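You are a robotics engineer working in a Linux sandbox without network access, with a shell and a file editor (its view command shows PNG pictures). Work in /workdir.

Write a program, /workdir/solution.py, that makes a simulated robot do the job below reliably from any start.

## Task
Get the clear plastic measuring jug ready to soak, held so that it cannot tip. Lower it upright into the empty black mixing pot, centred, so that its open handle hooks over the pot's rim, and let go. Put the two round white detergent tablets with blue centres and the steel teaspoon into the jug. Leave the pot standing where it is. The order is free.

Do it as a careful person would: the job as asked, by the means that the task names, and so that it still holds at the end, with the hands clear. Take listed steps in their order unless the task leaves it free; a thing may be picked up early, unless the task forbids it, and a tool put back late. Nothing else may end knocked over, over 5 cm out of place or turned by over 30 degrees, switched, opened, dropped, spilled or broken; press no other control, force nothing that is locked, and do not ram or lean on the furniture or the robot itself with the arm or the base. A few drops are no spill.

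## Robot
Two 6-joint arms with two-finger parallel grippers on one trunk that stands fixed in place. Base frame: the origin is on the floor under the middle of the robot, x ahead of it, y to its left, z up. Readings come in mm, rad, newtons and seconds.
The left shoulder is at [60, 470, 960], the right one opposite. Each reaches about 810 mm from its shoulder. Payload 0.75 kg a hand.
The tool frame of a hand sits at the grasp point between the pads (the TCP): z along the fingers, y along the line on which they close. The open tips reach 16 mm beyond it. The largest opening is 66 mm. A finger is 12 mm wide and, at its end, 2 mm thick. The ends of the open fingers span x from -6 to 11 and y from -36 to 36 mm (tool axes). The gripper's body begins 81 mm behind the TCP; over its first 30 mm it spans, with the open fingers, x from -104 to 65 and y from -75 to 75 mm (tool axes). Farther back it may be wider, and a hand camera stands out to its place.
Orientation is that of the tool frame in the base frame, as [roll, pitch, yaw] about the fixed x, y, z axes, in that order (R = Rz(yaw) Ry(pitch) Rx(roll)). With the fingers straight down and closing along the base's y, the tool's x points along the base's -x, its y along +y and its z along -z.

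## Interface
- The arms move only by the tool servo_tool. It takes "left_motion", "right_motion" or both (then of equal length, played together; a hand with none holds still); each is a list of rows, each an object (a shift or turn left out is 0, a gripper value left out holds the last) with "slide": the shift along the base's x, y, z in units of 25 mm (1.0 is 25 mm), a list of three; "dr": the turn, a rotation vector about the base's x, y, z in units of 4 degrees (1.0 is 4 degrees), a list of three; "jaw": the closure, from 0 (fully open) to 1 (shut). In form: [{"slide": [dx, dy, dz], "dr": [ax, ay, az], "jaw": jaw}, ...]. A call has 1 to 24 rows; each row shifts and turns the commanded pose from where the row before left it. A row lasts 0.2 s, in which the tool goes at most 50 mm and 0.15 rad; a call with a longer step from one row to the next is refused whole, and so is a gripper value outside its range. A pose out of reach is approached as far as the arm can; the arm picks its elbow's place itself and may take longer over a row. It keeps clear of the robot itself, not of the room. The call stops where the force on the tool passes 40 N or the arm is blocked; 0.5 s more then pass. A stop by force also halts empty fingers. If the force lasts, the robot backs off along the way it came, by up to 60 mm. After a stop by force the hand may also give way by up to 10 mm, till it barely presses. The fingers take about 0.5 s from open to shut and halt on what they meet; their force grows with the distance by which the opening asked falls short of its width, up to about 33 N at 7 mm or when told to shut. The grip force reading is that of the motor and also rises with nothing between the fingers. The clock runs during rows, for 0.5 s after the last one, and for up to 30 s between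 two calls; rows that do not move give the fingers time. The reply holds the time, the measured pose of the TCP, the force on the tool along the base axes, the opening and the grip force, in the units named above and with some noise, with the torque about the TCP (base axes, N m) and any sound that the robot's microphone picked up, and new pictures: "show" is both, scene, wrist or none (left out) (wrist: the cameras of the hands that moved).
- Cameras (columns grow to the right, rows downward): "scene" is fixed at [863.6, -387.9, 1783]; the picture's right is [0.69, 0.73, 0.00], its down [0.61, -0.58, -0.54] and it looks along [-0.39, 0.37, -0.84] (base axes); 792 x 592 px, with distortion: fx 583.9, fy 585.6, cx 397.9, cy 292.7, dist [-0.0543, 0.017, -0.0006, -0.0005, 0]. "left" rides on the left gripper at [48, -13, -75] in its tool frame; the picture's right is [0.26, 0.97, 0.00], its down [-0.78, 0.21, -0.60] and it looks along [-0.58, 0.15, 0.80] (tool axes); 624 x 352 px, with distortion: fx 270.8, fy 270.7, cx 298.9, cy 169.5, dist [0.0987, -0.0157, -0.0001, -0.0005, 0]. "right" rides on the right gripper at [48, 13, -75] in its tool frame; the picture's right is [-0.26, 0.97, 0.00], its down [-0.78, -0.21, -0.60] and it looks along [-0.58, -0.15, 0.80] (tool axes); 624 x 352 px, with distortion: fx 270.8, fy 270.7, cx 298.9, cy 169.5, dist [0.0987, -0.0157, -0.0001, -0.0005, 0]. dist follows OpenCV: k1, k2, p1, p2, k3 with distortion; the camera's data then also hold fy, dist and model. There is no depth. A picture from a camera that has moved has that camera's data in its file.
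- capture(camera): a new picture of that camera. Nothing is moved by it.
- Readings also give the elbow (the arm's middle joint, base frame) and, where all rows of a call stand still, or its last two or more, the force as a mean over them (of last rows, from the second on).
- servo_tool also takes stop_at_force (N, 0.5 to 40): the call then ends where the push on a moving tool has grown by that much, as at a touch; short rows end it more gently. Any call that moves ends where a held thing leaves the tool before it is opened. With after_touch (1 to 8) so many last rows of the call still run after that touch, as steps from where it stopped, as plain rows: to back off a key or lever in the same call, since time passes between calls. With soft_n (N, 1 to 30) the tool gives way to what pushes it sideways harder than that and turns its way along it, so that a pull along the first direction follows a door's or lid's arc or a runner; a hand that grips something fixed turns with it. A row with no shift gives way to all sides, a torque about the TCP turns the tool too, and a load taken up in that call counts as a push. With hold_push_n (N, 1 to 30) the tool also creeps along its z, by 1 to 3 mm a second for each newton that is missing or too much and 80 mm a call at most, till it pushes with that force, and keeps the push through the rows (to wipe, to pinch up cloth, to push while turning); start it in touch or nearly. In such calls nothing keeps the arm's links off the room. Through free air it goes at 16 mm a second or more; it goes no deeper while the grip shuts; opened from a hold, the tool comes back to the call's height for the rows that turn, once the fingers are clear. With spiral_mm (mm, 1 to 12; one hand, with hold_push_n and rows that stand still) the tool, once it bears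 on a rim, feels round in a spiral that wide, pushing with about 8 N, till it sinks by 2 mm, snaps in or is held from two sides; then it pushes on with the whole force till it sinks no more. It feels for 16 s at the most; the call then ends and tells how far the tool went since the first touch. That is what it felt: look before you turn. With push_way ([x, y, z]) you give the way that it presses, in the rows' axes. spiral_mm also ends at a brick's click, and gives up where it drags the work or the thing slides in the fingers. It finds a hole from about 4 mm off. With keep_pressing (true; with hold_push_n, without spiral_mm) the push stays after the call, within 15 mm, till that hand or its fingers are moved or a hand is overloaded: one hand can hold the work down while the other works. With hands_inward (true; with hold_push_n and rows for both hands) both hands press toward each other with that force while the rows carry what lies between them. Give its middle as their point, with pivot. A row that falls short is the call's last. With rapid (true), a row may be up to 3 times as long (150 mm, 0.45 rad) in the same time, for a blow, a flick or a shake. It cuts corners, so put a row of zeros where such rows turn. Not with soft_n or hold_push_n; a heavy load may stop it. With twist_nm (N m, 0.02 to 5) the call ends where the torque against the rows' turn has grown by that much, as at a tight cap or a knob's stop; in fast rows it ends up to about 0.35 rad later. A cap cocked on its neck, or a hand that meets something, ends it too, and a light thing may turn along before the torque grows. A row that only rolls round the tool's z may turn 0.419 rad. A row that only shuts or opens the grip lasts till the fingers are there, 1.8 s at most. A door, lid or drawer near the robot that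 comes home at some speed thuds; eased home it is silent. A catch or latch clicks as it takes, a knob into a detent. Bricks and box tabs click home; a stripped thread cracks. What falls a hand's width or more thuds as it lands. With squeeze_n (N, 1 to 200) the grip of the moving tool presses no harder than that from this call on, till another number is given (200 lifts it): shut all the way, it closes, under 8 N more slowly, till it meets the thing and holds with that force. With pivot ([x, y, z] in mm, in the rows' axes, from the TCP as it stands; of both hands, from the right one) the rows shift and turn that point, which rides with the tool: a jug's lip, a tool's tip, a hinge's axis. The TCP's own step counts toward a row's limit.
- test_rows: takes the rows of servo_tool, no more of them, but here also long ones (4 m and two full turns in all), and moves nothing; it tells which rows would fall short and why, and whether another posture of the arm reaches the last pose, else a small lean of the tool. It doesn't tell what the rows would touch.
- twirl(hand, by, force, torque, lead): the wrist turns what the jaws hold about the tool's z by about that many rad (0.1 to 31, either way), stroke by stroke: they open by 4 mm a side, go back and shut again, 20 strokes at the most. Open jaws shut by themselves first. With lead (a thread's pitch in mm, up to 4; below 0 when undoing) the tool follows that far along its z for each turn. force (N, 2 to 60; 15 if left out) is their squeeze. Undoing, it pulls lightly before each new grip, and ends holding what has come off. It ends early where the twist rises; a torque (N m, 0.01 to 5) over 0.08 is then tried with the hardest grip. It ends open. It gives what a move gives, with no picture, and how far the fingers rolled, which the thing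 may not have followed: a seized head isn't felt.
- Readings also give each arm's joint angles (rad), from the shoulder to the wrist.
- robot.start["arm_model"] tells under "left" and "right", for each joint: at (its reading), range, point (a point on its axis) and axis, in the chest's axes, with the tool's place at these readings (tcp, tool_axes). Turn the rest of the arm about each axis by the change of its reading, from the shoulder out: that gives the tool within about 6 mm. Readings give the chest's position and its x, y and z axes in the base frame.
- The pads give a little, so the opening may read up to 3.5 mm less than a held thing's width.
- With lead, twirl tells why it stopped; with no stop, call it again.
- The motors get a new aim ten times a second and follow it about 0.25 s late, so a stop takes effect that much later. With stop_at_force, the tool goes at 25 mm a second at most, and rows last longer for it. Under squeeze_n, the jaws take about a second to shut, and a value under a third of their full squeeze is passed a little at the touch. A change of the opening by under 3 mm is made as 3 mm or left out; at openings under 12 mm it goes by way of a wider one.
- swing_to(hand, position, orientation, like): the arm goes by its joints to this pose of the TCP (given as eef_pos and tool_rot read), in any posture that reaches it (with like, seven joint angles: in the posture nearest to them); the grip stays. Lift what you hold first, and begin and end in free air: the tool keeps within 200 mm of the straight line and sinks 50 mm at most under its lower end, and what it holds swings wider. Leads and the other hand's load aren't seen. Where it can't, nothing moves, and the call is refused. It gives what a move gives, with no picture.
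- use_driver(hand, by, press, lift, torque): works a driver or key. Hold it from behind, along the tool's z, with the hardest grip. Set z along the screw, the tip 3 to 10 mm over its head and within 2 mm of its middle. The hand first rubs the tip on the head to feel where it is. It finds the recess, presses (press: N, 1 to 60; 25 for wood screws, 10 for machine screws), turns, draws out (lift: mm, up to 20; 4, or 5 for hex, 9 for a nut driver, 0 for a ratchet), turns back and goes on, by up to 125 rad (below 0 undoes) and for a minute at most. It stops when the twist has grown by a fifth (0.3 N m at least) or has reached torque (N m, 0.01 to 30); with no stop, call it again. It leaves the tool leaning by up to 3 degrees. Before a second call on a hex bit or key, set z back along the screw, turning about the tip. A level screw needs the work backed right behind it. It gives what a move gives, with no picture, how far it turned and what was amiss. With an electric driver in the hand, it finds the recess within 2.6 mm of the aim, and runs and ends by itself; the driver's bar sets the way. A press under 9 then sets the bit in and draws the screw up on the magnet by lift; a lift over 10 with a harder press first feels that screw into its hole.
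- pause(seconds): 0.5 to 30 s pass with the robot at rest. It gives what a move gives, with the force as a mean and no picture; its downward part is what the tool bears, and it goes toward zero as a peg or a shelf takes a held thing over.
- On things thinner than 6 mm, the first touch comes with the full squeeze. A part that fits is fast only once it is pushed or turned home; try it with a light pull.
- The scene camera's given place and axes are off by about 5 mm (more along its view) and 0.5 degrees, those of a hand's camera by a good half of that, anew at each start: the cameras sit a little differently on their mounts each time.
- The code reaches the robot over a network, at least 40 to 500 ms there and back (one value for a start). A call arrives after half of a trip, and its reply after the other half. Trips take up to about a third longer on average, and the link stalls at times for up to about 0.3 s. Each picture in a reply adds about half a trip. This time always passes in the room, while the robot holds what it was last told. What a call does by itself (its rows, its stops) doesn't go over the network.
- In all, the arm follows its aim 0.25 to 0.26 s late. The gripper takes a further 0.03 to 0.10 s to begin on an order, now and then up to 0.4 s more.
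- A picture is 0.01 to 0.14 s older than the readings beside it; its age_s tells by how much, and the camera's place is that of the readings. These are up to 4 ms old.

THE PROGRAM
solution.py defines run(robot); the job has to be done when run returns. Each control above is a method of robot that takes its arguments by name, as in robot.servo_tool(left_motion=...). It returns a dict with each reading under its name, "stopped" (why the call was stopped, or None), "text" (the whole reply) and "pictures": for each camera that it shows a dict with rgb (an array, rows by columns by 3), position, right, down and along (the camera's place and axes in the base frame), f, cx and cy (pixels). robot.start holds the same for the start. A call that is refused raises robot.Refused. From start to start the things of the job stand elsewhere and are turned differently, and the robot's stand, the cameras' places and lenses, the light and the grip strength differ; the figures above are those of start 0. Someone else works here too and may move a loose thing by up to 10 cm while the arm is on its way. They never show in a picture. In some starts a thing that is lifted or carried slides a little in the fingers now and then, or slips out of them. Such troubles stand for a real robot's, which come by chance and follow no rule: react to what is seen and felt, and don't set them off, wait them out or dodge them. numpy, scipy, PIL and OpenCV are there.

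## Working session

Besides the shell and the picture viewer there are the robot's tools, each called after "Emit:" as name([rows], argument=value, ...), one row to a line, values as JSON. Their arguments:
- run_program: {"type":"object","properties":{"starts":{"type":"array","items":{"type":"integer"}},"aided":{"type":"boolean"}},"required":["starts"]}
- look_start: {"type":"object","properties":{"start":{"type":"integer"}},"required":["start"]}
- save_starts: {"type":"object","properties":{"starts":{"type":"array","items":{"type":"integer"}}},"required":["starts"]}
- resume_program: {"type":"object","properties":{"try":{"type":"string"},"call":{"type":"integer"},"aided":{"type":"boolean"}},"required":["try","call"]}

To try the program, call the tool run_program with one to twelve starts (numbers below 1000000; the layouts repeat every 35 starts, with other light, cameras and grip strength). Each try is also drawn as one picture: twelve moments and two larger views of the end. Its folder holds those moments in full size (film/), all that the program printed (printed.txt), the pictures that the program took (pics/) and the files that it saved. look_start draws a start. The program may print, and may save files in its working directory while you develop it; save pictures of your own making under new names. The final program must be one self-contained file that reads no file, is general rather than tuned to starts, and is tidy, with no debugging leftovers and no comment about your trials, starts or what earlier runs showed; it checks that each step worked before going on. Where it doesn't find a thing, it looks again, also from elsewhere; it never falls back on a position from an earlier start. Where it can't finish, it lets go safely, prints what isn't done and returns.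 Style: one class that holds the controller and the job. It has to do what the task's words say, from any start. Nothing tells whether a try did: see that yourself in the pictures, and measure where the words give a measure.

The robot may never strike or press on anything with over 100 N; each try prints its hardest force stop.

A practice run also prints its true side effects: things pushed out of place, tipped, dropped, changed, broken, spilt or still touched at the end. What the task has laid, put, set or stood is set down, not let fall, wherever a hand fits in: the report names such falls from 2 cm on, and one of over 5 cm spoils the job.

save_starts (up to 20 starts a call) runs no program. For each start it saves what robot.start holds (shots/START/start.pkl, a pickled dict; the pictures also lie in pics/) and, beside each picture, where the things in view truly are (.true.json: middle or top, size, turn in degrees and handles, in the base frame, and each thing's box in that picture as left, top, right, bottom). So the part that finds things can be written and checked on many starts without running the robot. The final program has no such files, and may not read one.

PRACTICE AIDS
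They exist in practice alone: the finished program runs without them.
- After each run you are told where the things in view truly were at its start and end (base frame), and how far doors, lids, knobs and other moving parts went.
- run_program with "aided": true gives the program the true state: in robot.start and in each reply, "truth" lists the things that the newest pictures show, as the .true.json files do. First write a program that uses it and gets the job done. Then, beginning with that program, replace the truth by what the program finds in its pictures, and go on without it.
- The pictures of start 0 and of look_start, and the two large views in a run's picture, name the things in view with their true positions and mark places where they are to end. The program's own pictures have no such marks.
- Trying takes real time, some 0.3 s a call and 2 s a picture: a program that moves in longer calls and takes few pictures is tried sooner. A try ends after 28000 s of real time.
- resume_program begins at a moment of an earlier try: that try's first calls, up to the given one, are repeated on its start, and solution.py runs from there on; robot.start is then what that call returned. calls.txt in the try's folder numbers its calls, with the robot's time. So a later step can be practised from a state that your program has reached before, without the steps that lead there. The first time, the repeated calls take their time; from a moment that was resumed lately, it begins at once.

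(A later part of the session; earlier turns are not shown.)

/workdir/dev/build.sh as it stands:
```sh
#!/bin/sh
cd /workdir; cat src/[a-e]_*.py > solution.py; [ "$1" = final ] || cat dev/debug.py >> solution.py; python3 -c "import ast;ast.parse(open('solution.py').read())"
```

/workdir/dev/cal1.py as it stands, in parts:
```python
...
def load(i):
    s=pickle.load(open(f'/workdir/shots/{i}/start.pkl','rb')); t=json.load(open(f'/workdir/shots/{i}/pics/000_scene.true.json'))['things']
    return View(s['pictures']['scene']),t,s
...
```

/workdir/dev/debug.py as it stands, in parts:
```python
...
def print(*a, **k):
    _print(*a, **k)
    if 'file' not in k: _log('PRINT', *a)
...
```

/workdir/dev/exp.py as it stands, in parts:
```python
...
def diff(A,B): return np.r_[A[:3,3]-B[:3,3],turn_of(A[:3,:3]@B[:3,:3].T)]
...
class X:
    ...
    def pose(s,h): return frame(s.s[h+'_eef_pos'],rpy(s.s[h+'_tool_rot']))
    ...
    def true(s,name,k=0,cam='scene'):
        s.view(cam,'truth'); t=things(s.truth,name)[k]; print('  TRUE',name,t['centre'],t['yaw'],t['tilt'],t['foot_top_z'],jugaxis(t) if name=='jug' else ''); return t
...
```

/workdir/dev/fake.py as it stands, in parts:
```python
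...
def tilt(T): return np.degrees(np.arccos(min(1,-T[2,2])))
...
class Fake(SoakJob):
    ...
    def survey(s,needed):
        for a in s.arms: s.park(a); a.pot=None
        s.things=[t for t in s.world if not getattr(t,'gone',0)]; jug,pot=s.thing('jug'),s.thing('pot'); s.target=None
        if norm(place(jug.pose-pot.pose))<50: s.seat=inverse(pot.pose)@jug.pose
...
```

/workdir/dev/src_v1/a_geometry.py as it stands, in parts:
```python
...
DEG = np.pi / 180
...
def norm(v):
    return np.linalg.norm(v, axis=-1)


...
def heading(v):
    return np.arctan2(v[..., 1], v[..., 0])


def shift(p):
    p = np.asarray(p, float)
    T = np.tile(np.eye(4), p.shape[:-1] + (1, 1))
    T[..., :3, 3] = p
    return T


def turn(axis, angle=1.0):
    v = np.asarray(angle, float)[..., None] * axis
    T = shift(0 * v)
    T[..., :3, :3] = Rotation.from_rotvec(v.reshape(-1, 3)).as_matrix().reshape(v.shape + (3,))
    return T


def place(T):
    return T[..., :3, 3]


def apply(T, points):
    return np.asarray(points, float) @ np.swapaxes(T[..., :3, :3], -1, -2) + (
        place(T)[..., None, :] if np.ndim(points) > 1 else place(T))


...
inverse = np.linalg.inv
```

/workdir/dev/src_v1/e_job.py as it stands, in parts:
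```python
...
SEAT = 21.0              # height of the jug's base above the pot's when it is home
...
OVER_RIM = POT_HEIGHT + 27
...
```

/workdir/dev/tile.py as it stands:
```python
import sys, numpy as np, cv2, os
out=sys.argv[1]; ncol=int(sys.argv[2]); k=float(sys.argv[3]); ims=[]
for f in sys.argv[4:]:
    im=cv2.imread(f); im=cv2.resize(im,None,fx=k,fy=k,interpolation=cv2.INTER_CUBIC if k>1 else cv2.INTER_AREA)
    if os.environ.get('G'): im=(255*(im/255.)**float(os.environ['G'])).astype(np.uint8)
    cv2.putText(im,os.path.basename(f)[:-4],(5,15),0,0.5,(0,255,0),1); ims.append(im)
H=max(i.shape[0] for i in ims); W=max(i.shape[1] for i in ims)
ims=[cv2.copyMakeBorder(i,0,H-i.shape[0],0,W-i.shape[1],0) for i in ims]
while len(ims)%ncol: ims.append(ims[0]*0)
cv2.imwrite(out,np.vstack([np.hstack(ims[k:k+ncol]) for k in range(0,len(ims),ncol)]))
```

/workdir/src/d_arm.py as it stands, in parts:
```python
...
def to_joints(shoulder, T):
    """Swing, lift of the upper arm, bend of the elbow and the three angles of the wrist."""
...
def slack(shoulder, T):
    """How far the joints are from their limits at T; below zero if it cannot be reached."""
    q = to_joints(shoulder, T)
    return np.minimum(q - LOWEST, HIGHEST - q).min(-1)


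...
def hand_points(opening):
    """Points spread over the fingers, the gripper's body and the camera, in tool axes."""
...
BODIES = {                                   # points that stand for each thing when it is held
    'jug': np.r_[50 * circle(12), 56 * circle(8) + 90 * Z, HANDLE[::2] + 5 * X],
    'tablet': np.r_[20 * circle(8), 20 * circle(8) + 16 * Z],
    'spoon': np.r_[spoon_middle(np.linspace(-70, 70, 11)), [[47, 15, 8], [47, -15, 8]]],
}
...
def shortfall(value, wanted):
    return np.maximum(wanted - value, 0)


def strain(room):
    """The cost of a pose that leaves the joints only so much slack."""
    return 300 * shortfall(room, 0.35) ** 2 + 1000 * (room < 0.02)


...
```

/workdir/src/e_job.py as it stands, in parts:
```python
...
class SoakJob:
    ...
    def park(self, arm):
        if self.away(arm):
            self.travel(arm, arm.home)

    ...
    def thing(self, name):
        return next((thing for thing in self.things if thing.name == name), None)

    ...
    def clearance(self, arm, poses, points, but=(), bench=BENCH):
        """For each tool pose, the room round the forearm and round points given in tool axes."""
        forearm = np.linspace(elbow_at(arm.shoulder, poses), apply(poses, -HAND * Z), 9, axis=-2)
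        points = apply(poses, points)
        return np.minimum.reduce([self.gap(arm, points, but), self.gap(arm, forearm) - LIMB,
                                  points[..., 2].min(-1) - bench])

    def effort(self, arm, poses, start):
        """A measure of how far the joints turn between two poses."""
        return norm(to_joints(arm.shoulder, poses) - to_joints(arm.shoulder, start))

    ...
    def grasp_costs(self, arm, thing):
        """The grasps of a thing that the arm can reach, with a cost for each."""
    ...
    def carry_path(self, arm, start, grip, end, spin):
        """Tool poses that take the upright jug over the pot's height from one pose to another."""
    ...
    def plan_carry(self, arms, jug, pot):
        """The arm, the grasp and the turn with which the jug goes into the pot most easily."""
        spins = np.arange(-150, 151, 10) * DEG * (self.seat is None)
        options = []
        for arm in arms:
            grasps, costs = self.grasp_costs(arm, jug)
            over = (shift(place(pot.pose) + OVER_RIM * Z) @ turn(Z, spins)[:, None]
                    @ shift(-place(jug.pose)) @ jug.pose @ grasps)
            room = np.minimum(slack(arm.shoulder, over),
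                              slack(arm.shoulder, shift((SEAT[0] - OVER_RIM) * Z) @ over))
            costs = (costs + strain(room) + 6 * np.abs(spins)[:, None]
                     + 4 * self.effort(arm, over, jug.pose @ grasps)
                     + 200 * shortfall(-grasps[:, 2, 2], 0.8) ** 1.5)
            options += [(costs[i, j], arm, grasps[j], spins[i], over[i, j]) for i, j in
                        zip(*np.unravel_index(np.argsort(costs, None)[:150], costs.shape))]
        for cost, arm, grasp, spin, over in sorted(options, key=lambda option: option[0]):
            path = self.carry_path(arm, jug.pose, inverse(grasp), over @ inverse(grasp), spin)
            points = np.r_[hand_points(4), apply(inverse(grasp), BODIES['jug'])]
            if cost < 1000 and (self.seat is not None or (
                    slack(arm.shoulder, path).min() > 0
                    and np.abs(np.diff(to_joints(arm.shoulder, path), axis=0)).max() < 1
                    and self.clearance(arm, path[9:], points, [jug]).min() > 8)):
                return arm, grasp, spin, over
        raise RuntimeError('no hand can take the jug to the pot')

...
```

```bash
cd /workdir; cat dev/fake.py dev/debug.py dev/lg.sh
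```

```text
"""kinematic fake robot with truth vision: checks planners + true clearances. usage: fake.py a b [seed]"""
import sys,time,pickle,json,glob
exec(''.join(open(f).read() for f in sorted(glob.glob('/workdir/src/[a-e]_*.py'))))
np.set_printoptions(precision=1,suppress=True,linewidth=200)
SAG=np.zeros(6); FRICTION=np.zeros(6)
def truth(t):
    a=t['yaw']*DEG; c=np.array(t['centre'][:2]+[860.])
    if 'jug' in t['name']: c-=14*np.array([np.cos(a),np.sin(a),0])
    return shift(c)@turn(Z,a*('jug' in t['name'] or 'spoon' in t['name']))
def tilt(T): return np.degrees(np.arccos(min(1,-T[2,2])))
def box_gap(P,B,half):
    d=np.abs(apply(inverse(B),P))-half; return (norm(np.maximum(d,0))+np.minimum(d.max(-1),0)).min()
class Fake(SoakJob):
    def __init__(s,i,seed=None):
        st=pickle.load(open(f'/workdir/shots/{i}/start.pkl','rb')); tt=json.load(open(f'/workdir/shots/{i}/pics/000_scene.true.json'))['things']
        super().__init__(SimpleNamespace(start=st,Refused=KeyError)); s.reading=dict(st,text=''); s.out=''; s.worst={}; s.phase=''
        s.world=[found(n,OUTLINES[n],truth(t),1) for n in('pot','jug','tablet','spoon') for t in tt if n in t['name'] and 'size' in t]
        c=next(t for t in tt if 'tablet' in t['name'] and t.get('yaw')==45); s.box=(shift([c['centre'][0]+297,c['centre'][1]+240,935.])@turn(Z,45*DEG),np.array([182,138,75]))
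        if seed is not None:
            r=np.random.default_rng(seed*100+i)
            for _ in range(200):
                th=s.world[r.integers(len(s.world))]; a=r.uniform(0,6.28); T=shift(r.uniform(40,100)*np.array([np.cos(a),np.sin(a),0]))@th.pose
                P=np.concatenate([apply(T,circle(8)*rad+x*X+5*Z) for x,rad,h in DRUMS[th.name]]); s.things=s.world
                q=apply(inverse(s.box[0]),P) if s.box else None
                if s.gap(s.arms[0],P,[th])>12 and (not s.box or (box_gap(P,*s.box)>15 and s.on_bench(P))): th.pose=T; s.out+=f'[{th.name}>{place(T)[:2].round()}] '; break
    def on_bench(s,P):
        q=apply(inverse(s.box[0]),P); return (q[:,0]>-568).all() and (q[:,1]<435).all()
    def send(s,arm,rows,**o):
        T=s.tool(arm)
        for r in rows:
            if 'jaw' in r:
                w=66*(1-r['jaw']); s.reading[arm.side+'_width']=w if w>0 else {'jug':3.8,'tablet':38.,'spoon':5.}[s.target.name]
            if 'slide' in r:
                T=nudged(T,np.r_[np.array(r['slide'])*25,np.array(r['dr'])*4*DEG])
                hp=hand_points(s.opening(arm)); skip=[t for t in s.things if t is getattr(s,'target',None) or (s.phase=='in' and t.name in('jug','pot'))]
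                g={'things':s.clearance(arm,T,hp,skip,bench=0),'slack':100*slack(arm.shoulder,T),'body-bench':apply(T,hp[hp[:,2]<-50])[:,2].min()-860}
                if s.box: g['carcass']=box_gap(apply(T,s.body(arm)),*s.box)
                for k,v in g.items():
                    if v<s.worst.get(k,(1e9,))[0]: s.worst[k]=(v,sys._getframe(2).f_code.co_name+'/'+sys._getframe(3).f_code.co_name+'/'+getattr(getattr(s,'target',None),'name',''))
        s.reading[arm.side+'_eef_pos']=place(T); s.reading[arm.side+'_tool_rot']=Rotation.from_matrix(T[:3,:3]).as_euler('xyz')
    def look(s,v=None): return None
    def survey(s,needed):
        for a in s.arms: s.park(a); a.pot=None
        s.things=[t for t in s.world if not getattr(t,'gone',0)]; jug,pot=s.thing('jug'),s.thing('pot'); s.target=None
        if norm(place(jug.pose-pot.pose))<50: s.seat=inverse(pot.pose)@jug.pose
    def refind(s,view,thing,prior,off,askew): return thing.pose
    def refind_stack(s,view,pot,off,askew): return s.thing('pot').pose,1
    def look_at_load(s,arm): return None
    def jug_from_pot(s,c,e,off): return e
    def feel_down(s,arm,goal,h,l,f): s.glide(arm,shift((-10 if h<0 else 0)*Z)@goal,5,2)
    def size_up(s,arm,thing,g): s.target=thing; super().size_up(arm,thing,g)
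    def grip(s,arm,thing,g):
        super().grip(arm,thing,g); s.out+=f"| {thing.name[:3]} {arm.side[0]} t{tilt(g):.0f}"+(f" c{np.degrees(np.arcsin(abs(g[2,1]))):.0f}" if thing.name=='spoon' else '')+' '
    def put_in_jug(s,arm): s.phase='in'; super().put_in_jug(arm); s.phase=''
    def let_go(s,arm):
        if arm.held and arm.held.name!='jug' and s.phase: arm.held.gone=1; s.out+=f"low{apply(s.tool(arm)@arm.grip,BODIES[arm.held.name])[:,2].min()-place(s.thing('jug').pose)[2]:.0f} "
        super().let_go(arm)
if __name__=='__main__':
  import builtins
  for i in range(int(sys.argv[1]),int(sys.argv[2])):
    t0=time.time(); j=Fake(i,int(sys.argv[3]) if len(sys.argv)>3 else None); msgs=[]
    print=lambda *a: msgs.append(' '.join(map(str,a)))
    j.run(); lim={'things':12,'slack':1,'body-bench':12,'carcass':30}
    builtins.print(f'{i:2d}',j.out,*[f'!{k} {v:.0f} {w}' for k,(v,w) in j.worst.items() if v<lim[k]],*{m for m in msgs if 'Done' not in m},'' if j.box else 'nobox',flush=True)


# ======== DEV ONLY
import time as _time, os as _os, pickle as _pickle, traceback as _tb
np.set_printoptions(precision=1, suppress=True, linewidth=200)
_S = SimpleNamespace(n=0, job=None, depth=0, calls=0, pics=0, last=None)
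_LOG = open('log.txt', 'w')
def _p(T):
    r = Rotation.from_matrix(T[:3, :3]).as_euler('xyz', degrees=True)
    return f'[{T[0,3]:.1f} {T[1,3]:.1f} {T[2,3]:.1f} | {r[0]:.1f} {r[1]:.1f} {r[2]:.1f}]'
def _log(*a):
    t = _S.job.reading['t'] if _S.job and 't' in _S.job.reading else 0
    print(f'{t:6.1f} c{_S.calls:<3d}' + '  ' * _S.depth, *a, flush=True, file=_LOG)
_make_view = make_view
def make_view(picture):
    v = _make_view(picture); v.rgb = np.asarray(picture['rgb']); v.no = _S.calls; v.drawn = None
    return v
def _draw(v, outline, T, col):
    k = 2
    if v.drawn is None:
        im = (255 * (v.rgb[..., ::-1] / 255.) ** 0.7).astype(np.uint8); im[v.free == 0] //= 2
        v.drawn = cv2.resize(im, None, fx=k, fy=k, interpolation=cv2.INTER_CUBIC)
    P, _, _, w = trace(v, outline, T)
    for a, b in project(v, P[w > 0]):
        if abs(a) < 4000 and abs(b) < 4000:
            cv2.circle(v.drawn, (int((a + .5) * k * 16 - 8), int((b + .5) * k * 16 - 8)), 22, col, -1, cv2.LINE_AA, 4)
    cv2.imwrite(f'd{v.no:03d}.jpg', v.drawn)
_track = track
def track(views, outline, prior, spread, *a, **k):
    T, q = _track(views, outline, prior, spread, *a, **k)
    name = next((n for n, o in OUTLINES.items() if o is outline), f'o{len(outline)}')
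    d = difference(T, prior)
    _log(f'track {name} d{views[0].no:03d} q={q:.2f} {_p(T)} moved {d[:3]} {d[3:]/DEG}')
    for v in views:
        _draw(v, outline, prior, (0, 0, 255)); _draw(v, outline, T, (0, 255, 0))
    _S.n += 1
    _pickle.dump(([{k: getattr(v, k) for k in ('eye', 'axes', 'free', 'rgb', 'focal', 'centre', 'radial')} for v in views], name, outline, prior, spread, T, q), open(f't{views[0].no:03d}_{_S.n}_{name}.pkl', 'wb')) if _KEEP else None
    return T, q
_KEEP = True
class _Spy:
    def __init__(s, robot): s.r = robot; s.start = robot.start; s.Refused = robot.Refused
    def __getattr__(s, n):
        f = getattr(s.r, n)
        def g(*a, **k):
            _S.calls += 1
            r = f(*a, **k)
            if r.get('stopped'): _log('STOPPED', r['stopped'])
            odd = [l for l in r.get('text', '').split('\n') if l.strip() and not l.startswith(('t:', 'left_', 'right_', 'chest', 'truth', 'left joints allow', 'right joints allow'))]
            if odd and n != 'capture': _log('TEXT', str(odd)[:300])
            if 'truth' in r: _S.last = r['truth']
            return r
        return g
def _truth():
    if _S.last is None: return
    ts = _S.last['things'] if isinstance(_S.last, dict) else _S.last
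    _log('   TRUTH', '; '.join(f"{t['name'].split()[-1]} {np.array(t['centre'])} yaw {t.get('yaw')} {({k: v for k, v in t.items() if 'tilt' in k or 'tip' in k})}" for t in ts if 'centre' in t and any(n in t['name'] for n in OUTLINES)))
    _S.last = None
def _wrap(name, after=None):
    f = getattr(SoakJob, name)
    def g(self, *a, **k):
        _S.job = self
        _log('>', name, *[getattr(x, 'side', None) or getattr(x, 'name', None) or (_p(x) if getattr(x, 'shape', 0) == (4, 4) else x if isinstance(x, (int, float, str, dict)) else '') for x in a])
        _S.depth += 1; t0 = _time.process_time()
        try:
            r = f(self, *a, **k)
            if after: after(self, r, *a)
            return r
        finally:
            _S.depth -= 1
    setattr(SoakJob, name, g)
def _arrived(self, r, arm, goal, *a):
    d = difference(self.tool(arm), goal)
    _log(f'at {d[:3]} {d[3:]/DEG} lag {arm.lag*1000} F {np.array(self.reading[arm.side+"_force"])} w {self.opening(arm)}')
_AFTER = dict(glide=_arrived, travel=_arrived, feel_down=_arrived,
    set_fingers=lambda s, r, arm, *a: _log('width', s.opening(arm), 'grip', s.reading[arm.side + '_grasp_force']),
    survey=lambda s, r, *a: [_log(t.name, _p(t.pose)) for t in s.things] + [_log('seat', s.seat is not None and _p(s.seat))],
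    look=lambda s, r, *a: _truth(),
    jug_from_pot=lambda s, r, *a: _log('=> jug in pot', _p(r)))
for _n in ('glide travel feel_down set_fingers survey look go_and_look size_up close_in grip let_go rise put_back make_safe plan_carry '
           'post_watcher jug_from_pot lower_jug seat_jug plan_loading pick_up put_in_jug look_into_jug look_at_load').split():
    if hasattr(SoakJob, _n): _wrap(_n, _AFTER.get(_n))
_print = print
def print(*a, **k):
    _print(*a, **k)
    if 'file' not in k: _log('PRINT', *a)
def run(robot):
    SoakJob(_Spy(robot)).run()
    _log('end; cpu', _time.process_time())
#!/bin/sh
# lg.sh run from to : compact log
awk -v a=$2 -v b=$3 '{c=substr($2,2)+0} c>=a && c<=b' /workdir/runs/$1/log.txt | grep -v "> look$\|> look left\|> look right\|> look \|> plan_\|> set_fingers" | sed 's/TRUTH \(.*\); tablet.*tablet.*/TRUTH \1/; s/  */ /g; s/lag \[[^]]*\]//' | cut -c1-${4:-170}
```

```bash
cd /workdir; export OMP_NUM_THREADS=1; python3 dev/fake.py 19 20; python3 dev/fake.py 33 34; python3 dev/fake.py 12 13; python3 dev/fake.py 22 23; python3 dev/tile.py /tmp/t.png 2 1 shots/19/pics/000_scene.png shots/33/pics/000_scene.png; python3 - <<'E'
import json
for i in (19,33,12,22):
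    for t in json.load(open(f'shots/{i}/pics/000_scene.true.json'))['things']:
        if 'size' in t: print(i,t['name'],t['centre'],t.get('yaw'))
E
```

```text
19 | jug l t45 | tab r t39 low109 | spo r t33 c15 low54  Not done: 1 tablet(s) not put into the jug Trouble: no hand can take the tablet to the jug 
33 | jug l t42 | tab r t39 low121 | spo r t35 c3 low68  Trouble: no hand can take the tablet to the jug Not done: 1 tablet(s) not put into the jug 
12 | jug l t27 | tab l t42 low95 | tab l t48 low92 | spo r t33 c15 low115  !things 9 go_through/glide/tablet !body-bench 6 go_through/glide/tablet 
22 | jug l t54 | tab r t45 low108 | tab r t27 low114 | spo r t46 c9 low55  !things 7 go_through/glide/tablet 
19 measuring jug [566.0, 136.0, 932.0] -61.0
19 mixing pot [426.0, -36.0, 927.0] -132.0
19 detergent tablet [643.0, -92.0, 868.0] 45.0
19 detergent tablet [549.0, -85.0, 868.0] -150.0
19 teaspoon [626.0, -246.0, 867.0] -68.0
33 measuring jug [530.0, 231.0, 932.0] -38.0
33 mixing pot [451.0, 1.0, 927.0] 142.0
33 detergent tablet [643.0, -92.0, 868.0] 45.0
33 detergent tablet [551.0, -73.0, 868.0] 78.0
33 teaspoon [557.0, -191.0, 867.0] -124.0
12 measuring jug [592.0, 264.0, 932.0] -35.0
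12 mixing pot [380.0, 223.0, 927.0] -139.0
12 detergent tablet [643.0, 120.0, 868.0] 45.0
12 detergent tablet [444.0, 102.0, 868.0] -82.0
12 teaspoon [587.0, -1.0, 867.0] -176.0
22 measuring jug [518.0, 151.0, 932.0] -157.0
22 mixing pot [458.0, -64.0, 927.0] -130.0
22 detergent tablet [643.0, -163.0, 868.0] 45.0
22 detergent tablet [593.0, -114.0, 868.0] 36.0
22 teaspoon [727.0, -272.0, 867.0] -31.0
```

View /tmp/t.png

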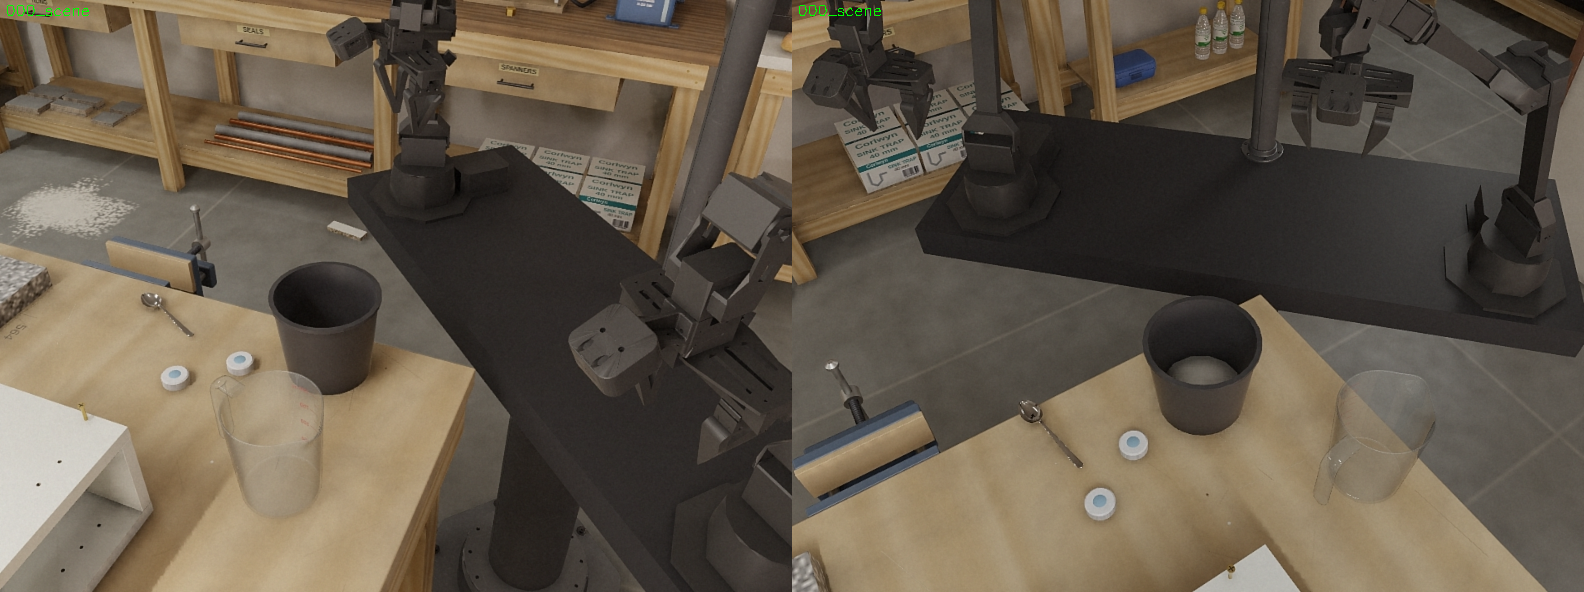

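```bash
cd /workdir; export OMP_NUM_THREADS=1; cat > dev/t19.py <<'E'
import sys; sys.argv=['x']; __name__='x'
exec(open('/workdir/dev/fake.py').read())
for i in (19,33,12,22,15):
    j=Fake(i); j.survey({}); 
    for a in j.arms: j.park(a)
    jug,pot=j.thing('jug'),j.thing('pot'); yaw0=heading(jug.pose[:3,0])/DEG
    print('layout',i,'jug yaw',round(yaw0))
    for th in j.things:
        if th.name in('jug','pot') or norm(place(th.pose-pot.pose))>230: continue
        row=[]; t0=time.time()
        for yaw in range(-180,180,30):
            jug.pose=shift(place(pot.pose)+27*Z)@turn(Z,yaw*DEG)@shift(4*X)
            row.append(min(j.grasp_costs(a,th)[1].min(initial=9999) for a in j.arms))
        print('  ',th.name,round(norm(place(th.pose-pot.pose))),round(heading(place(th.pose-pot.pose))/DEG),np.round(row).astype(int),round(time.time()-t0,1))
E
python3 dev/t19.py
```

```text
layout 19 jug yaw -61
   tablet 224 -14 [5 5 5 5 7 7 5 5 5 5 5 5] 0.4
   tablet 132 -22 [  31   31   31   31 1110 1121   31   31   31   31   31   31] 0.9
layout 33 jug yaw -38
   tablet 213 -26 [5 5 5 5 6 5 5 5 5 5 5 5] 0.4
   tablet 124 -37 [  19   19   19   41 1122   31   19   19   19   19   21   19] 0.9
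   spoon 219 -61 [3 3 3 3 3 3 3 3 3 3 3 3] 0.8
layout 12 jug yaw -35
   tablet 137 -62 [5 5 5 8 6 5 5 5 5 5 5 5] 2.2
layout 22 jug yaw -157
   tablet 210 -28 [5 5 5 5 5 5 5 5 5 5 5 5] 0.6
   tablet 144 -20 [  75   75   75   75 1114 1103   75   75   75   75   75   75] 0.7
layout 15 jug yaw 48
   tablet 216 -22 [7 7 7 7 7 7 7 7 7 7 7 7] 0.4
   tablet 150 -56 [4 4 4 4 4 4 4 4 4 4 4 4] 1.3
```

```bash
cd /workdir; python3 - <<'E'
import re
p='src/e_job.py'; s=open(p).read()
s=s.replace("""        spins = np.arange(-150, 151, 10) * DEG * (self.seat is None)
        options = []
""","""        spins = np.arange(-150, 151, 10) * DEG * (self.seat is None)
        handle = apply(shift(place(pot.pose - jug.pose)) @ jug.pose @ turn(Z, spins), 95 * X)
        turning = 6 * np.abs(spins)
        for thing in self.things:            # the handle must not bar the way to the small things
            if thing.name in self.left_to_do:
                turning += shortfall(norm(handle - place(thing.pose)), 135)
        options = []
""")
s=s.replace("costs = (costs + strain(room) + 6 * np.abs(spins)[:, None]\n","costs = (costs + strain(room) + turning[:, None]\n")
open(p,'w').write(s)
E
export OMP_NUM_THREADS=1; (python3 dev/fake.py 0 18 > /tmp/f1.txt &  python3 dev/fake.py 18 35 > /tmp/f2.txt; wait); cat /tmp/f1.txt /tmp/f2.txt; dev/build.sh
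```

```text
 0 | jug l t36 | tab r t6 low109 | tab r t39 low110 | spo r t35 c0 low56  
 1 | jug l t39 | tab r t6 low107 | tab r t18 low103 | spo r t46 c9 low43  
 2 | jug l t24 | tab r t0 low109 | tab r t36 low116 | spo r t35 c0 low60  
 3 | jug l t33 | tab r t3 low110 | tab r t39 low110 | spo r t46 c12 low56  !body-bench 12 go_through/glide/spoon 
 4 | jug l t36 | tab r t24 low123 | tab r t39 low126 | spo r t31 c6 low69  
 5 | jug l t57 | tab r t6 low104 | tab r t27 low100 | spo r t41 c33 low64  
 6 | jug l t33 | tab r t9 low114 | tab r t39 low121 | spo r t35 c6 low64  
 7 | jug l t45 | tab r t15 low103 | tab r t39 low109 | spo r t35 c3 low53  
 8 | jug l t42 | tab r t3 low108 | tab r t39 low109 | spo r t39 c36 low70  
 9 | jug l t36 | tab r t30 low101 | tab r t39 low109 | spo r t35 c0 low53  
10 | jug l t48 | tab r t3 low117 | tab r t39 low122 | spo r t35 c6 low68  !slack 1 travel/park/ 
11 | jug r t45 | tab r t21 low99 | tab r t30 low100 | spo r t46 c9 low43  
12 | jug l t24 | tab l t42 low95 | tab l t48 low92 | spo r t33 c15 low131  !things 9 go_through/glide/tablet !body-bench 6 go_through/glide/tablet 
13 | jug l t45 | tab r t6 low104 | tab r t27 low105 | spo r t35 c0 low42  
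14 | jug l t33 | tab r t15 low106 | tab r t39 low110 | spo r t35 c6 low55  
15 | jug l t42 | tab r t12 low109 | tab r t39 low121 | spo r t35 c6 low62  !things 3 travel/close_in/spoon 
16 | jug l t27 | tab r t3 low113 | tab r t42 low114 | spo r t32 c21 low65  
17 | jug l t36 | tab r t33 low104 | tab r t39 low109 | spo r t45 c3 low54  
18 | jug l t51 | tab r t3 low107 | tab r t18 low104 | spo r t35 c6 low46  
19 | jug l t45 | tab r t48 low107 | tab r t39 low109 | spo r t33 c15 low54  
20 | jug l t36 | tab r t15 low106 | tab r t39 low109 | spo r t35 c6 low55  !slack 0 travel/park/ 
21 | jug l t36 | tab r t9 low112 | tab r t39 low118 | spo r t42 c24 low68  
22 | jug l t54 | tab r t45 low108 | tab r t27 low114 | spo r t46 c9 low55  !things 7 go_through/glide/tablet 
23 | jug l t48 | tab r t9 low110 | tab r t39 low110 | spo r t35 c0 low54  !things 12 travel/close_in/tablet 
24 | jug l t42 | tab r t15 low104 | tab r t39 low109 | spo r t31 c9 low55  
25 | jug l t36 | tab r t3 low110 | tab r t39 low115 | spo r t35 c3 low55  !slack 0 travel/park/ 
26 | jug l t39 | tab r t0 low106 | tab r t27 low109 | spo r t26 c6 low60  
27 | jug l t48 | tab r t33 low96 | tab r t27 low100 | spo r t40 c0 low49  !slack 1 travel/park/ 
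28  Trouble: no hand can take the jug to the pot Not done: the jug is not seen standing upright in the pot; 2 tablet(s) not put into the jug; 1 spoon(s) not put into the jug 
29 | jug l t36 | tab r t12 low106 | tab r t39 low110 | spo r t34 c24 low63  
30 | jug l t36 | tab r t3 low117 | tab r t39 low126 | spo r t43 c36 low73  !body-bench 11 go_through/glide/spoon 
31 | jug l t39 | tab r t33 low105 | tab r t36 low116 | spo r t32 c12 low60  
32 | jug l t57 | tab r t12 low103 | tab r t27 low102 | spo r t35 c0 low47  
33  Trouble: no hand can take the jug to the pot Not done: the jug is not seen standing upright in the pot; 2 tablet(s) not put into the jug; 1 spoon(s) not put into the jug 
34 | jug l t36 | tab r t0 low109 | tab r t39 low110 | spo r t32 c12 low60  
```

```bash
cd /workdir; export OMP_NUM_THREADS=1; cat > dev/t28.py <<'E'
import sys; sys.argv=['x']; __name__='x'
exec(open('/workdir/dev/fake.py').read())
for i in (28,33):
    s=Fake(i); s.survey({}); 
    jug,pot=s.thing('jug'),s.thing('pot')
    print(i,place(jug.pose),heading(jug.pose[:3,0])/DEG,place(pot.pose),[(t.name,place(t.pose)[:2]) for t in s.things])
    spins = np.arange(-150, 151, 10) * DEG
    for arm in s.arms:
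        grasps, costs0 = s.grasp_costs(arm, jug)
        if not len(grasps): continue
        over = (shift(place(pot.pose) + OVER_RIM * Z) @ turn(Z, spins)[:, None] @ shift(-place(jug.pose)) @ jug.pose @ grasps)
        room = np.minimum(slack(arm.shoulder, over), slack(arm.shoulder, shift((SEAT[0] - OVER_RIM) * Z) @ over))
        costs = (costs0 + strain(room) + 4 * s.effort(arm, over, jug.pose @ grasps) + 200 * shortfall(-grasps[:, 2, 2], 0.8) ** 1.5)
        for k,spin in enumerate(spins):
            j=costs[k].argmin(); grasp=grasps[j]
            path = s.carry_path(arm, jug.pose, inverse(grasp), over[k,j] @ inverse(grasp), spin)
            points = np.r_[hand_points(4), apply(inverse(grasp), BODIES['jug'])]
            if costs[k,j]<1000: print(arm.side,round(spin/DEG),round(costs[k,j]),'t%.0f'%tilt(grasp),'slack %.2f'%slack(arm.shoulder,path).min(),'jump %.2f'%np.abs(np.diff(to_joints(arm.shoulder, path), axis=0)).max(),'clear %.0f'%s.clearance(arm, path[9:], points, [jug]).min())
E
python3 dev/t28.py
```

```text
28 [560.5 154.9 860. ] -15.999999999999996 [422. -13. 860.] [('pot', array([422., -13.])), ('jug', array([560.5, 154.9])), ('tablet', array([643., -92.])), ('tablet', array([ 510., -112.])), ('spoon', array([ 535., -219.]))]
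left -110 108 t36 slack -0.06 jump 6.09 clear 27
left -100 60 t57 slack -0.05 jump 5.96 clear 27
left -90 40 t51 slack -0.13 jump 6.07 clear 27
left -80 34 t45 slack -0.06 jump 6.12 clear 27
left -70 29 t39 slack -0.13 jump 6.17 clear 27
left -60 17 t39 slack 0.16 jump 0.13 clear 27
left -50 10 t39 slack 0.18 jump 0.15 clear 27
left -40 10 t39 slack 0.28 jump 0.13 clear 27
left -30 10 t39 slack 0.32 jump 0.11 clear 27
left -20 11 t39 slack 0.32 jump 0.10 clear 27
left -10 11 t39 slack 0.23 jump 0.11 clear 27
left 0 14 t42 slack 0.26 jump 0.09 clear 27
left 10 20 t42 slack 0.22 jump 0.10 clear 27
left 20 28 t45 slack 0.13 jump 0.13 clear 27
left 30 27 t39 slack -0.09 jump 6.16 clear 27
left 40 26 t39 slack -0.07 jump 6.14 clear 27
left 50 26 t39 slack -0.06 jump 6.11 clear 27
left 60 27 t42 slack -0.10 jump 6.08 clear 27
left 70 30 t45 slack -0.07 jump 6.02 clear 27
left 80 34 t45 slack -0.03 jump 6.00 clear 27
left 90 52 t54 slack -0.13 jump 5.86 clear 27
left 100 95 t57 slack -0.07 jump 5.76 clear 27
33 [519.  239.6 860. ] -38.0 [451.   1. 860.] [('pot', array([451.,   1.])), ('jug', array([519. , 239.6])), ('tablet', array([643., -92.])), ('tablet', array([551., -73.])), ('spoon', array([ 557., -191.]))]
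left -130 74 t57 slack -0.01 jump 5.80 clear 27
left -120 47 t51 slack -0.10 jump 5.92 clear 27
left -110 34 t48 slack -0.13 jump 6.00 clear 27
left -100 29 t45 slack -0.03 jump 6.05 clear 27
left -90 27 t42 slack -0.12 jump 6.09 clear 27
left -80 28 t42 slack -0.14 jump 6.12 clear 27
left -70 28 t42 slack -0.14 jump 6.15 clear 27
left -60 31 t42 slack -0.09 jump 6.18 clear 27
left -50 24 t42 slack 0.14 jump 0.16 clear 27
left -40 18 t42 slack 0.25 jump 0.16 clear 27
left -30 14 t42 slack 0.36 jump 0.12 clear 27
left -20 14 t42 slack 0.33 jump 0.13 clear 27
left -10 13 t42 slack 0.35 jump 0.12 clear 27
left 0 13 t42 slack 0.34 jump 0.11 clear 27
left 10 14 t42 slack 0.33 jump 0.12 clear 27
left 20 27 t48 slack 0.16 jump 0.11 clear 27
left 30 28 t42 slack -0.11 jump 6.13 clear 27
left 40 27 t42 slack -0.09 jump 6.11 clear 27
left 50 26 t42 slack -0.08 jump 6.08 clear 27
left 60 26 t42 slack -0.06 jump 6.05 clear 27
left 70 25 t42 slack -0.09 jump 6.03 clear 27
left 80 27 t42 slack -0.03 jump 6.00 clear 27
left 90 28 t45 slack -0.00 jump 5.95 clear 27
left 100 36 t48 slack -0.08 jump 5.87 clear 27
left 110 49 t54 slack -0.05 jump 5.75 clear 27
```

```bash
cd /workdir; python3 - <<'E'
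p='src/e_job.py'; s=open(p).read()
old="""            costs = (costs + strain(room) + turning[:, None]
                     + 4 * self.effort(arm, over, jug.pose @ grasps)
                     + 200 * shortfall(-grasps[:, 2, 2], 0.8) ** 1.5)
"""
new="""            effort = self.effort(arm, over, jug.pose @ grasps)
            costs = (costs + strain(room) + turning[:, None] + 4 * effort + 1000 * (effort > 4)
                     + 200 * shortfall(-grasps[:, 2, 2], 0.8) ** 1.5)
"""
assert old in s
s=s.replace(old,new)
open(p,'w').write(s)
E
export OMP_NUM_THREADS=1; (python3 dev/fake.py 0 18 > /tmp/f1.txt &  python3 dev/fake.py 18 35 > /tmp/f2.txt; wait); cat /tmp/f1.txt /tmp/f2.txt | grep '!\|Trouble\|^28\|^33\|^19'; dev/build.sh
```

```text
 3 | jug l t33 | tab r t3 low110 | tab r t39 low110 | spo r t46 c12 low56  !body-bench 12 go_through/glide/spoon 
10 | jug l t48 | tab r t3 low117 | tab r t39 low122 | spo r t35 c6 low68  !slack 1 travel/park/ 
12 | jug l t24 | tab l t42 low95 | tab l t48 low92 | spo r t33 c15 low131  !things 9 go_through/glide/tablet !body-bench 6 go_through/glide/tablet 
15 | jug l t42 | tab r t12 low109 | tab r t39 low121 | spo r t35 c6 low62  !things 3 travel/close_in/spoon 
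19 | jug l t45 | tab r t48 low107 | tab r t39 low109 | spo r t33 c15 low54  
20 | jug l t36 | tab r t15 low106 | tab r t39 low109 | spo r t35 c6 low55  !slack 0 travel/park/ 
22 | jug l t54 | tab r t45 low108 | tab r t27 low114 | spo r t46 c9 low55  !things 7 go_through/glide/tablet 
23 | jug l t48 | tab r t9 low110 | tab r t39 low110 | spo r t35 c0 low54  !things 12 travel/close_in/tablet 
25 | jug l t36 | tab r t3 low110 | tab r t39 low115 | spo r t35 c3 low55  !slack 0 travel/park/ 
27 | jug l t48 | tab r t33 low96 | tab r t27 low100 | spo r t40 c0 low49  !slack 1 travel/park/ 
28 | jug l t45 | tab r t21 low108 | tab r t39 low115 | spo r t32 c12 low60  
30 | jug l t36 | tab r t3 low117 | tab r t39 low126 | spo r t43 c36 low73  !body-bench 11 go_through/glide/spoon 
33 | jug l t42 | tab r t36 low108 | tab r t39 low121 | spo r t35 c3 low68  !things 6 go_through/glide/tablet 
```

Emit:
run_program(starts=[5,8,12,19], aided=true)

```text
start 5: the program ran to its end; ended at 242 s after 145 calls; force stops 0; side effects: none; picture: runs/016_start5/film.png
truly, at the start (base frame, mm): measuring jug middle [524.0, 85.0, 932.0], turned 51.0 degrees; mixing pot middle [416.0, -116.0, 927.0], turned 49.0 degrees; detergent tablet middle [643.0, -163.0, 868.0], turned 45.0 degrees; detergent tablet middle [514.0, -238.0, 868.0], turned 103.0 degrees; teaspoon middle [731.0, -242.0, 867.0], turned -90.0 degrees
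truly, at the end (base frame, mm): measuring jug middle [426.0, -102.0, 964.0], turned 61.0 degrees; mixing pot middle [415.0, -118.0, 927.0], turned 48.0 degrees; detergent tablet middle [426.0, -91.0, 904.0], turned 89.0 degrees; teaspoon middle [420.0, -111.0, 945.0], turned 85.0 degrees
truly, parts that move: front right carcass screw slides from -1 (shut) to 23 (open) mm: 0 at the start, 0 to 0 on the way, 0 at the end; back right carcass screw slides from -1 (shut) to 23 (open) mm: 0 at the start, 0 to 0 on the way, 0 at the end; vice jaw slides from -2 (shut) to 55 (open) mm: -2 at the start, -2 to -2 on the way, -2 at the end; vice handle turns from 0 (shut) to 4900 (open) degrees: 0 at the start, 0 to 0 on the way, 0 at the end; sealant gun rod slides from -1 (shut) to 70 (open) mm: -0 at the start, -0 to -0 on the way, -0 at the end
Done: the jug stands in the pot, with both tablets and the teaspoon in it.

start 8: the program ran to its end; ended at 510 s after 282 calls; force stops 2, the hardest at 40 N; side effects: none; picture: runs/016_start8/film.png
truly, at the start (base frame, mm): measuring jug middle [508.0, 189.0, 932.0], turned 94.0 degrees; mixing pot middle [408.0, -42.0, 927.0], turned -127.0 degrees; detergent tablet middle [643.0, -92.0, 868.0], turned 45.0 degrees; detergent tablet middle [547.0, -233.0, 868.0], turned 0.0 degrees; teaspoon middle [719.0, -204.0, 867.0], turned 117.0 degrees
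truly, at the end (base frame, mm): measuring jug middle [400.0, -27.0, 952.0], turned 118.0 degrees; mixing pot middle [409.0, -39.0, 927.0], turned -115.0 degrees; detergent tablet middle [398.0, -62.0, 894.0], turned 103.0 degrees; teaspoon middle [410.0, -32.0, 936.0], turned 7.0 degrees
truly, parts that move: front right carcass screw slides from -1 (shut) to 23 (open) mm: 0 at the start, 0 to 0 on the way, 0 at the end; vice jaw slides from -2 (shut) to 55 (open) mm: -2 at the start, -2 to -2 on the way, -2 at the end; vice handle turns from 0 (shut) to 4900 (open) degrees: 0 at the start, 0 to 0 on the way, 0 at the end; back right carcass screw slides from -1 (shut) to 23 (open) mm: 0 at the start, 0 to 0 on the way, 0 at the end; sealant gun rod slides from -1 (shut) to 70 (open) mm: -0 at the start, -0 to -0 on the way, -0 at the end
Trouble: a pose is out of reach
Trouble: a pose is out of reach
Trouble: a pose is out of reach
Trouble: stopped in row 1 (left hand): the force on the tool passed its limit at 40 N (the readings are from after the stop); the commanded pose is now the measured one
Trouble: stopped in row 3 (left hand): the force on the tool passed its limit at 40 N (the readings are from after the stop); the commanded pose is now the measured one
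Done: the jug stands in the pot, with both tablets and the teaspoon in it.

start 12: the program ran to its end; ended at 289 s after 158 calls; force stops 0; side effects: none; picture: runs/016_start12/film.png
truly, at the start (base frame, mm): measuring jug middle [592.0, 264.0, 932.0], turned -35.0 degrees; mixing pot middle [380.0, 223.0, 927.0], turned -139.0 degrees; detergent tablet middle [643.0, 120.0, 868.0], turned 45.0 degrees; detergent tablet middle [444.0, 102.0, 868.0], turned -82.0 degrees; teaspoon middle [587.0, -1.0, 867.0], turned -176.0 degrees
truly, at the end (base frame, mm): measuring jug middle [399.0, 228.0, 952.0], turned 18.0 degrees; mixing pot middle [382.0, 221.0, 927.0], turned -138.0 degrees; detergent tablet middle [408.0, 211.0, 892.0], turned 45.0 degrees; detergent tablet middle [372.0, 241.0, 892.0], turned 12.0 degrees; teaspoon middle [383.0, 225.0, 934.0], turned 106.0 degrees
truly, parts that move: vice jaw slides from -2 (shut) to 55 (open) mm: -2 at the start, -2 to -2 on the way, -2 at the end; front right carcass screw slides from -1 (shut) to 23 (open) mm: 0 at the start, 0 to 0 on the way, 0 at the end; back right carcass screw slides from -1 (shut) to 23 (open) mm: 0 at the start, 0 to 0 on the way, 0 at the end; vice handle turns from 0 (shut) to 4900 (open) degrees: 0 at the start, 0 to 0 on the way, 0 at the end; sealant gun rod slides from -1 (shut) to 70 (open) mm: -0 at the start, -0 to -0 on the way, -0 at the end
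Done: the jug stands in the pot, with both tablets and the teaspoon in it.

start 19: the program ran to its end; ended at 851 s after 437 calls; force stops 6, the hardest at 40 N; side effects: water jug tipped; picture: runs/016_start19/film.png
truly, at the start (base frame, mm): measuring jug middle [566.0, 136.0, 932.0], turned -61.0 degrees; mixing pot middle [426.0, -36.0, 927.0], turned -132.0 degrees; detergent tablet middle [643.0, -92.0, 868.0], turned 45.0 degrees; detergent tablet middle [549.0, -85.0, 868.0], turned -150.0 degrees; teaspoon middle [626.0, -246.0, 867.0], turned -68.0 degrees
truly, at the end (base frame, mm): measuring jug middle [427.0, 230.0, 908.0], turned -169.0 degrees; mixing pot middle [426.0, -35.0, 927.0], turned -132.0 degrees
truly, parts that move: front right carcass screw slides from -1 (shut) to 23 (open) mm: 0 at the start, 0 to 0 on the way, 0 at the end; back right carcass screw slides from -1 (shut) to 23 (open) mm: 0 at the start, 0 to 0 on the way, 0 at the end; vice jaw slides from -2 (shut) to 55 (open) mm: -2 at the start, -2 to -2 on the way, -2 at the end; vice handle turns from 0 (shut) to 4900 (open) degrees: 0 at the start, 0 to 0 on the way, 0 at the end; sealant gun rod slides from -1 (shut) to 70 (open) mm: -0 at the start, -0 to -0 on the way, -0 at the end
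Trouble: the jug is not where it was
Trouble: stopped in row 1 (left hand): the force on the tool passed its limit at 40 N (the readings are from after the stop); the commanded pose is now the measured one
Trouble: stopped in row 18 (left hand): the force on the tool passed its limit at 40 N (the readings are from after the stop); the commanded pose is now the measured one
Trouble: stopped in row 21 (left hand): the force on the tool passed its limit at 40 N (the readings are from after the stop); the commanded pose is now the measured one
Trouble: a pose is out of reach
Trouble: stopped in row 20 (left hand): the force on the tool passed its limit at 40 N (the readings are from after the stop); the commanded pose is now the measured one
Trouble: stopped in row 18 (left hand): the force on the tool passed its limit at 40 N (the readings are from after the stop); the commanded pose is now the measured one
Trouble: stopped in row 3 (left hand): the force on the tool passed its limit at 40 N (the readings are from after the stop); the commanded pose is now the measured one
Trouble: the pot or the jug is not seen
Trouble: the jug is not in the fingers
Trouble: the jug is not where it was
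Done: the jug stands in the pot, with both tablets and the teaspoon in it.
```

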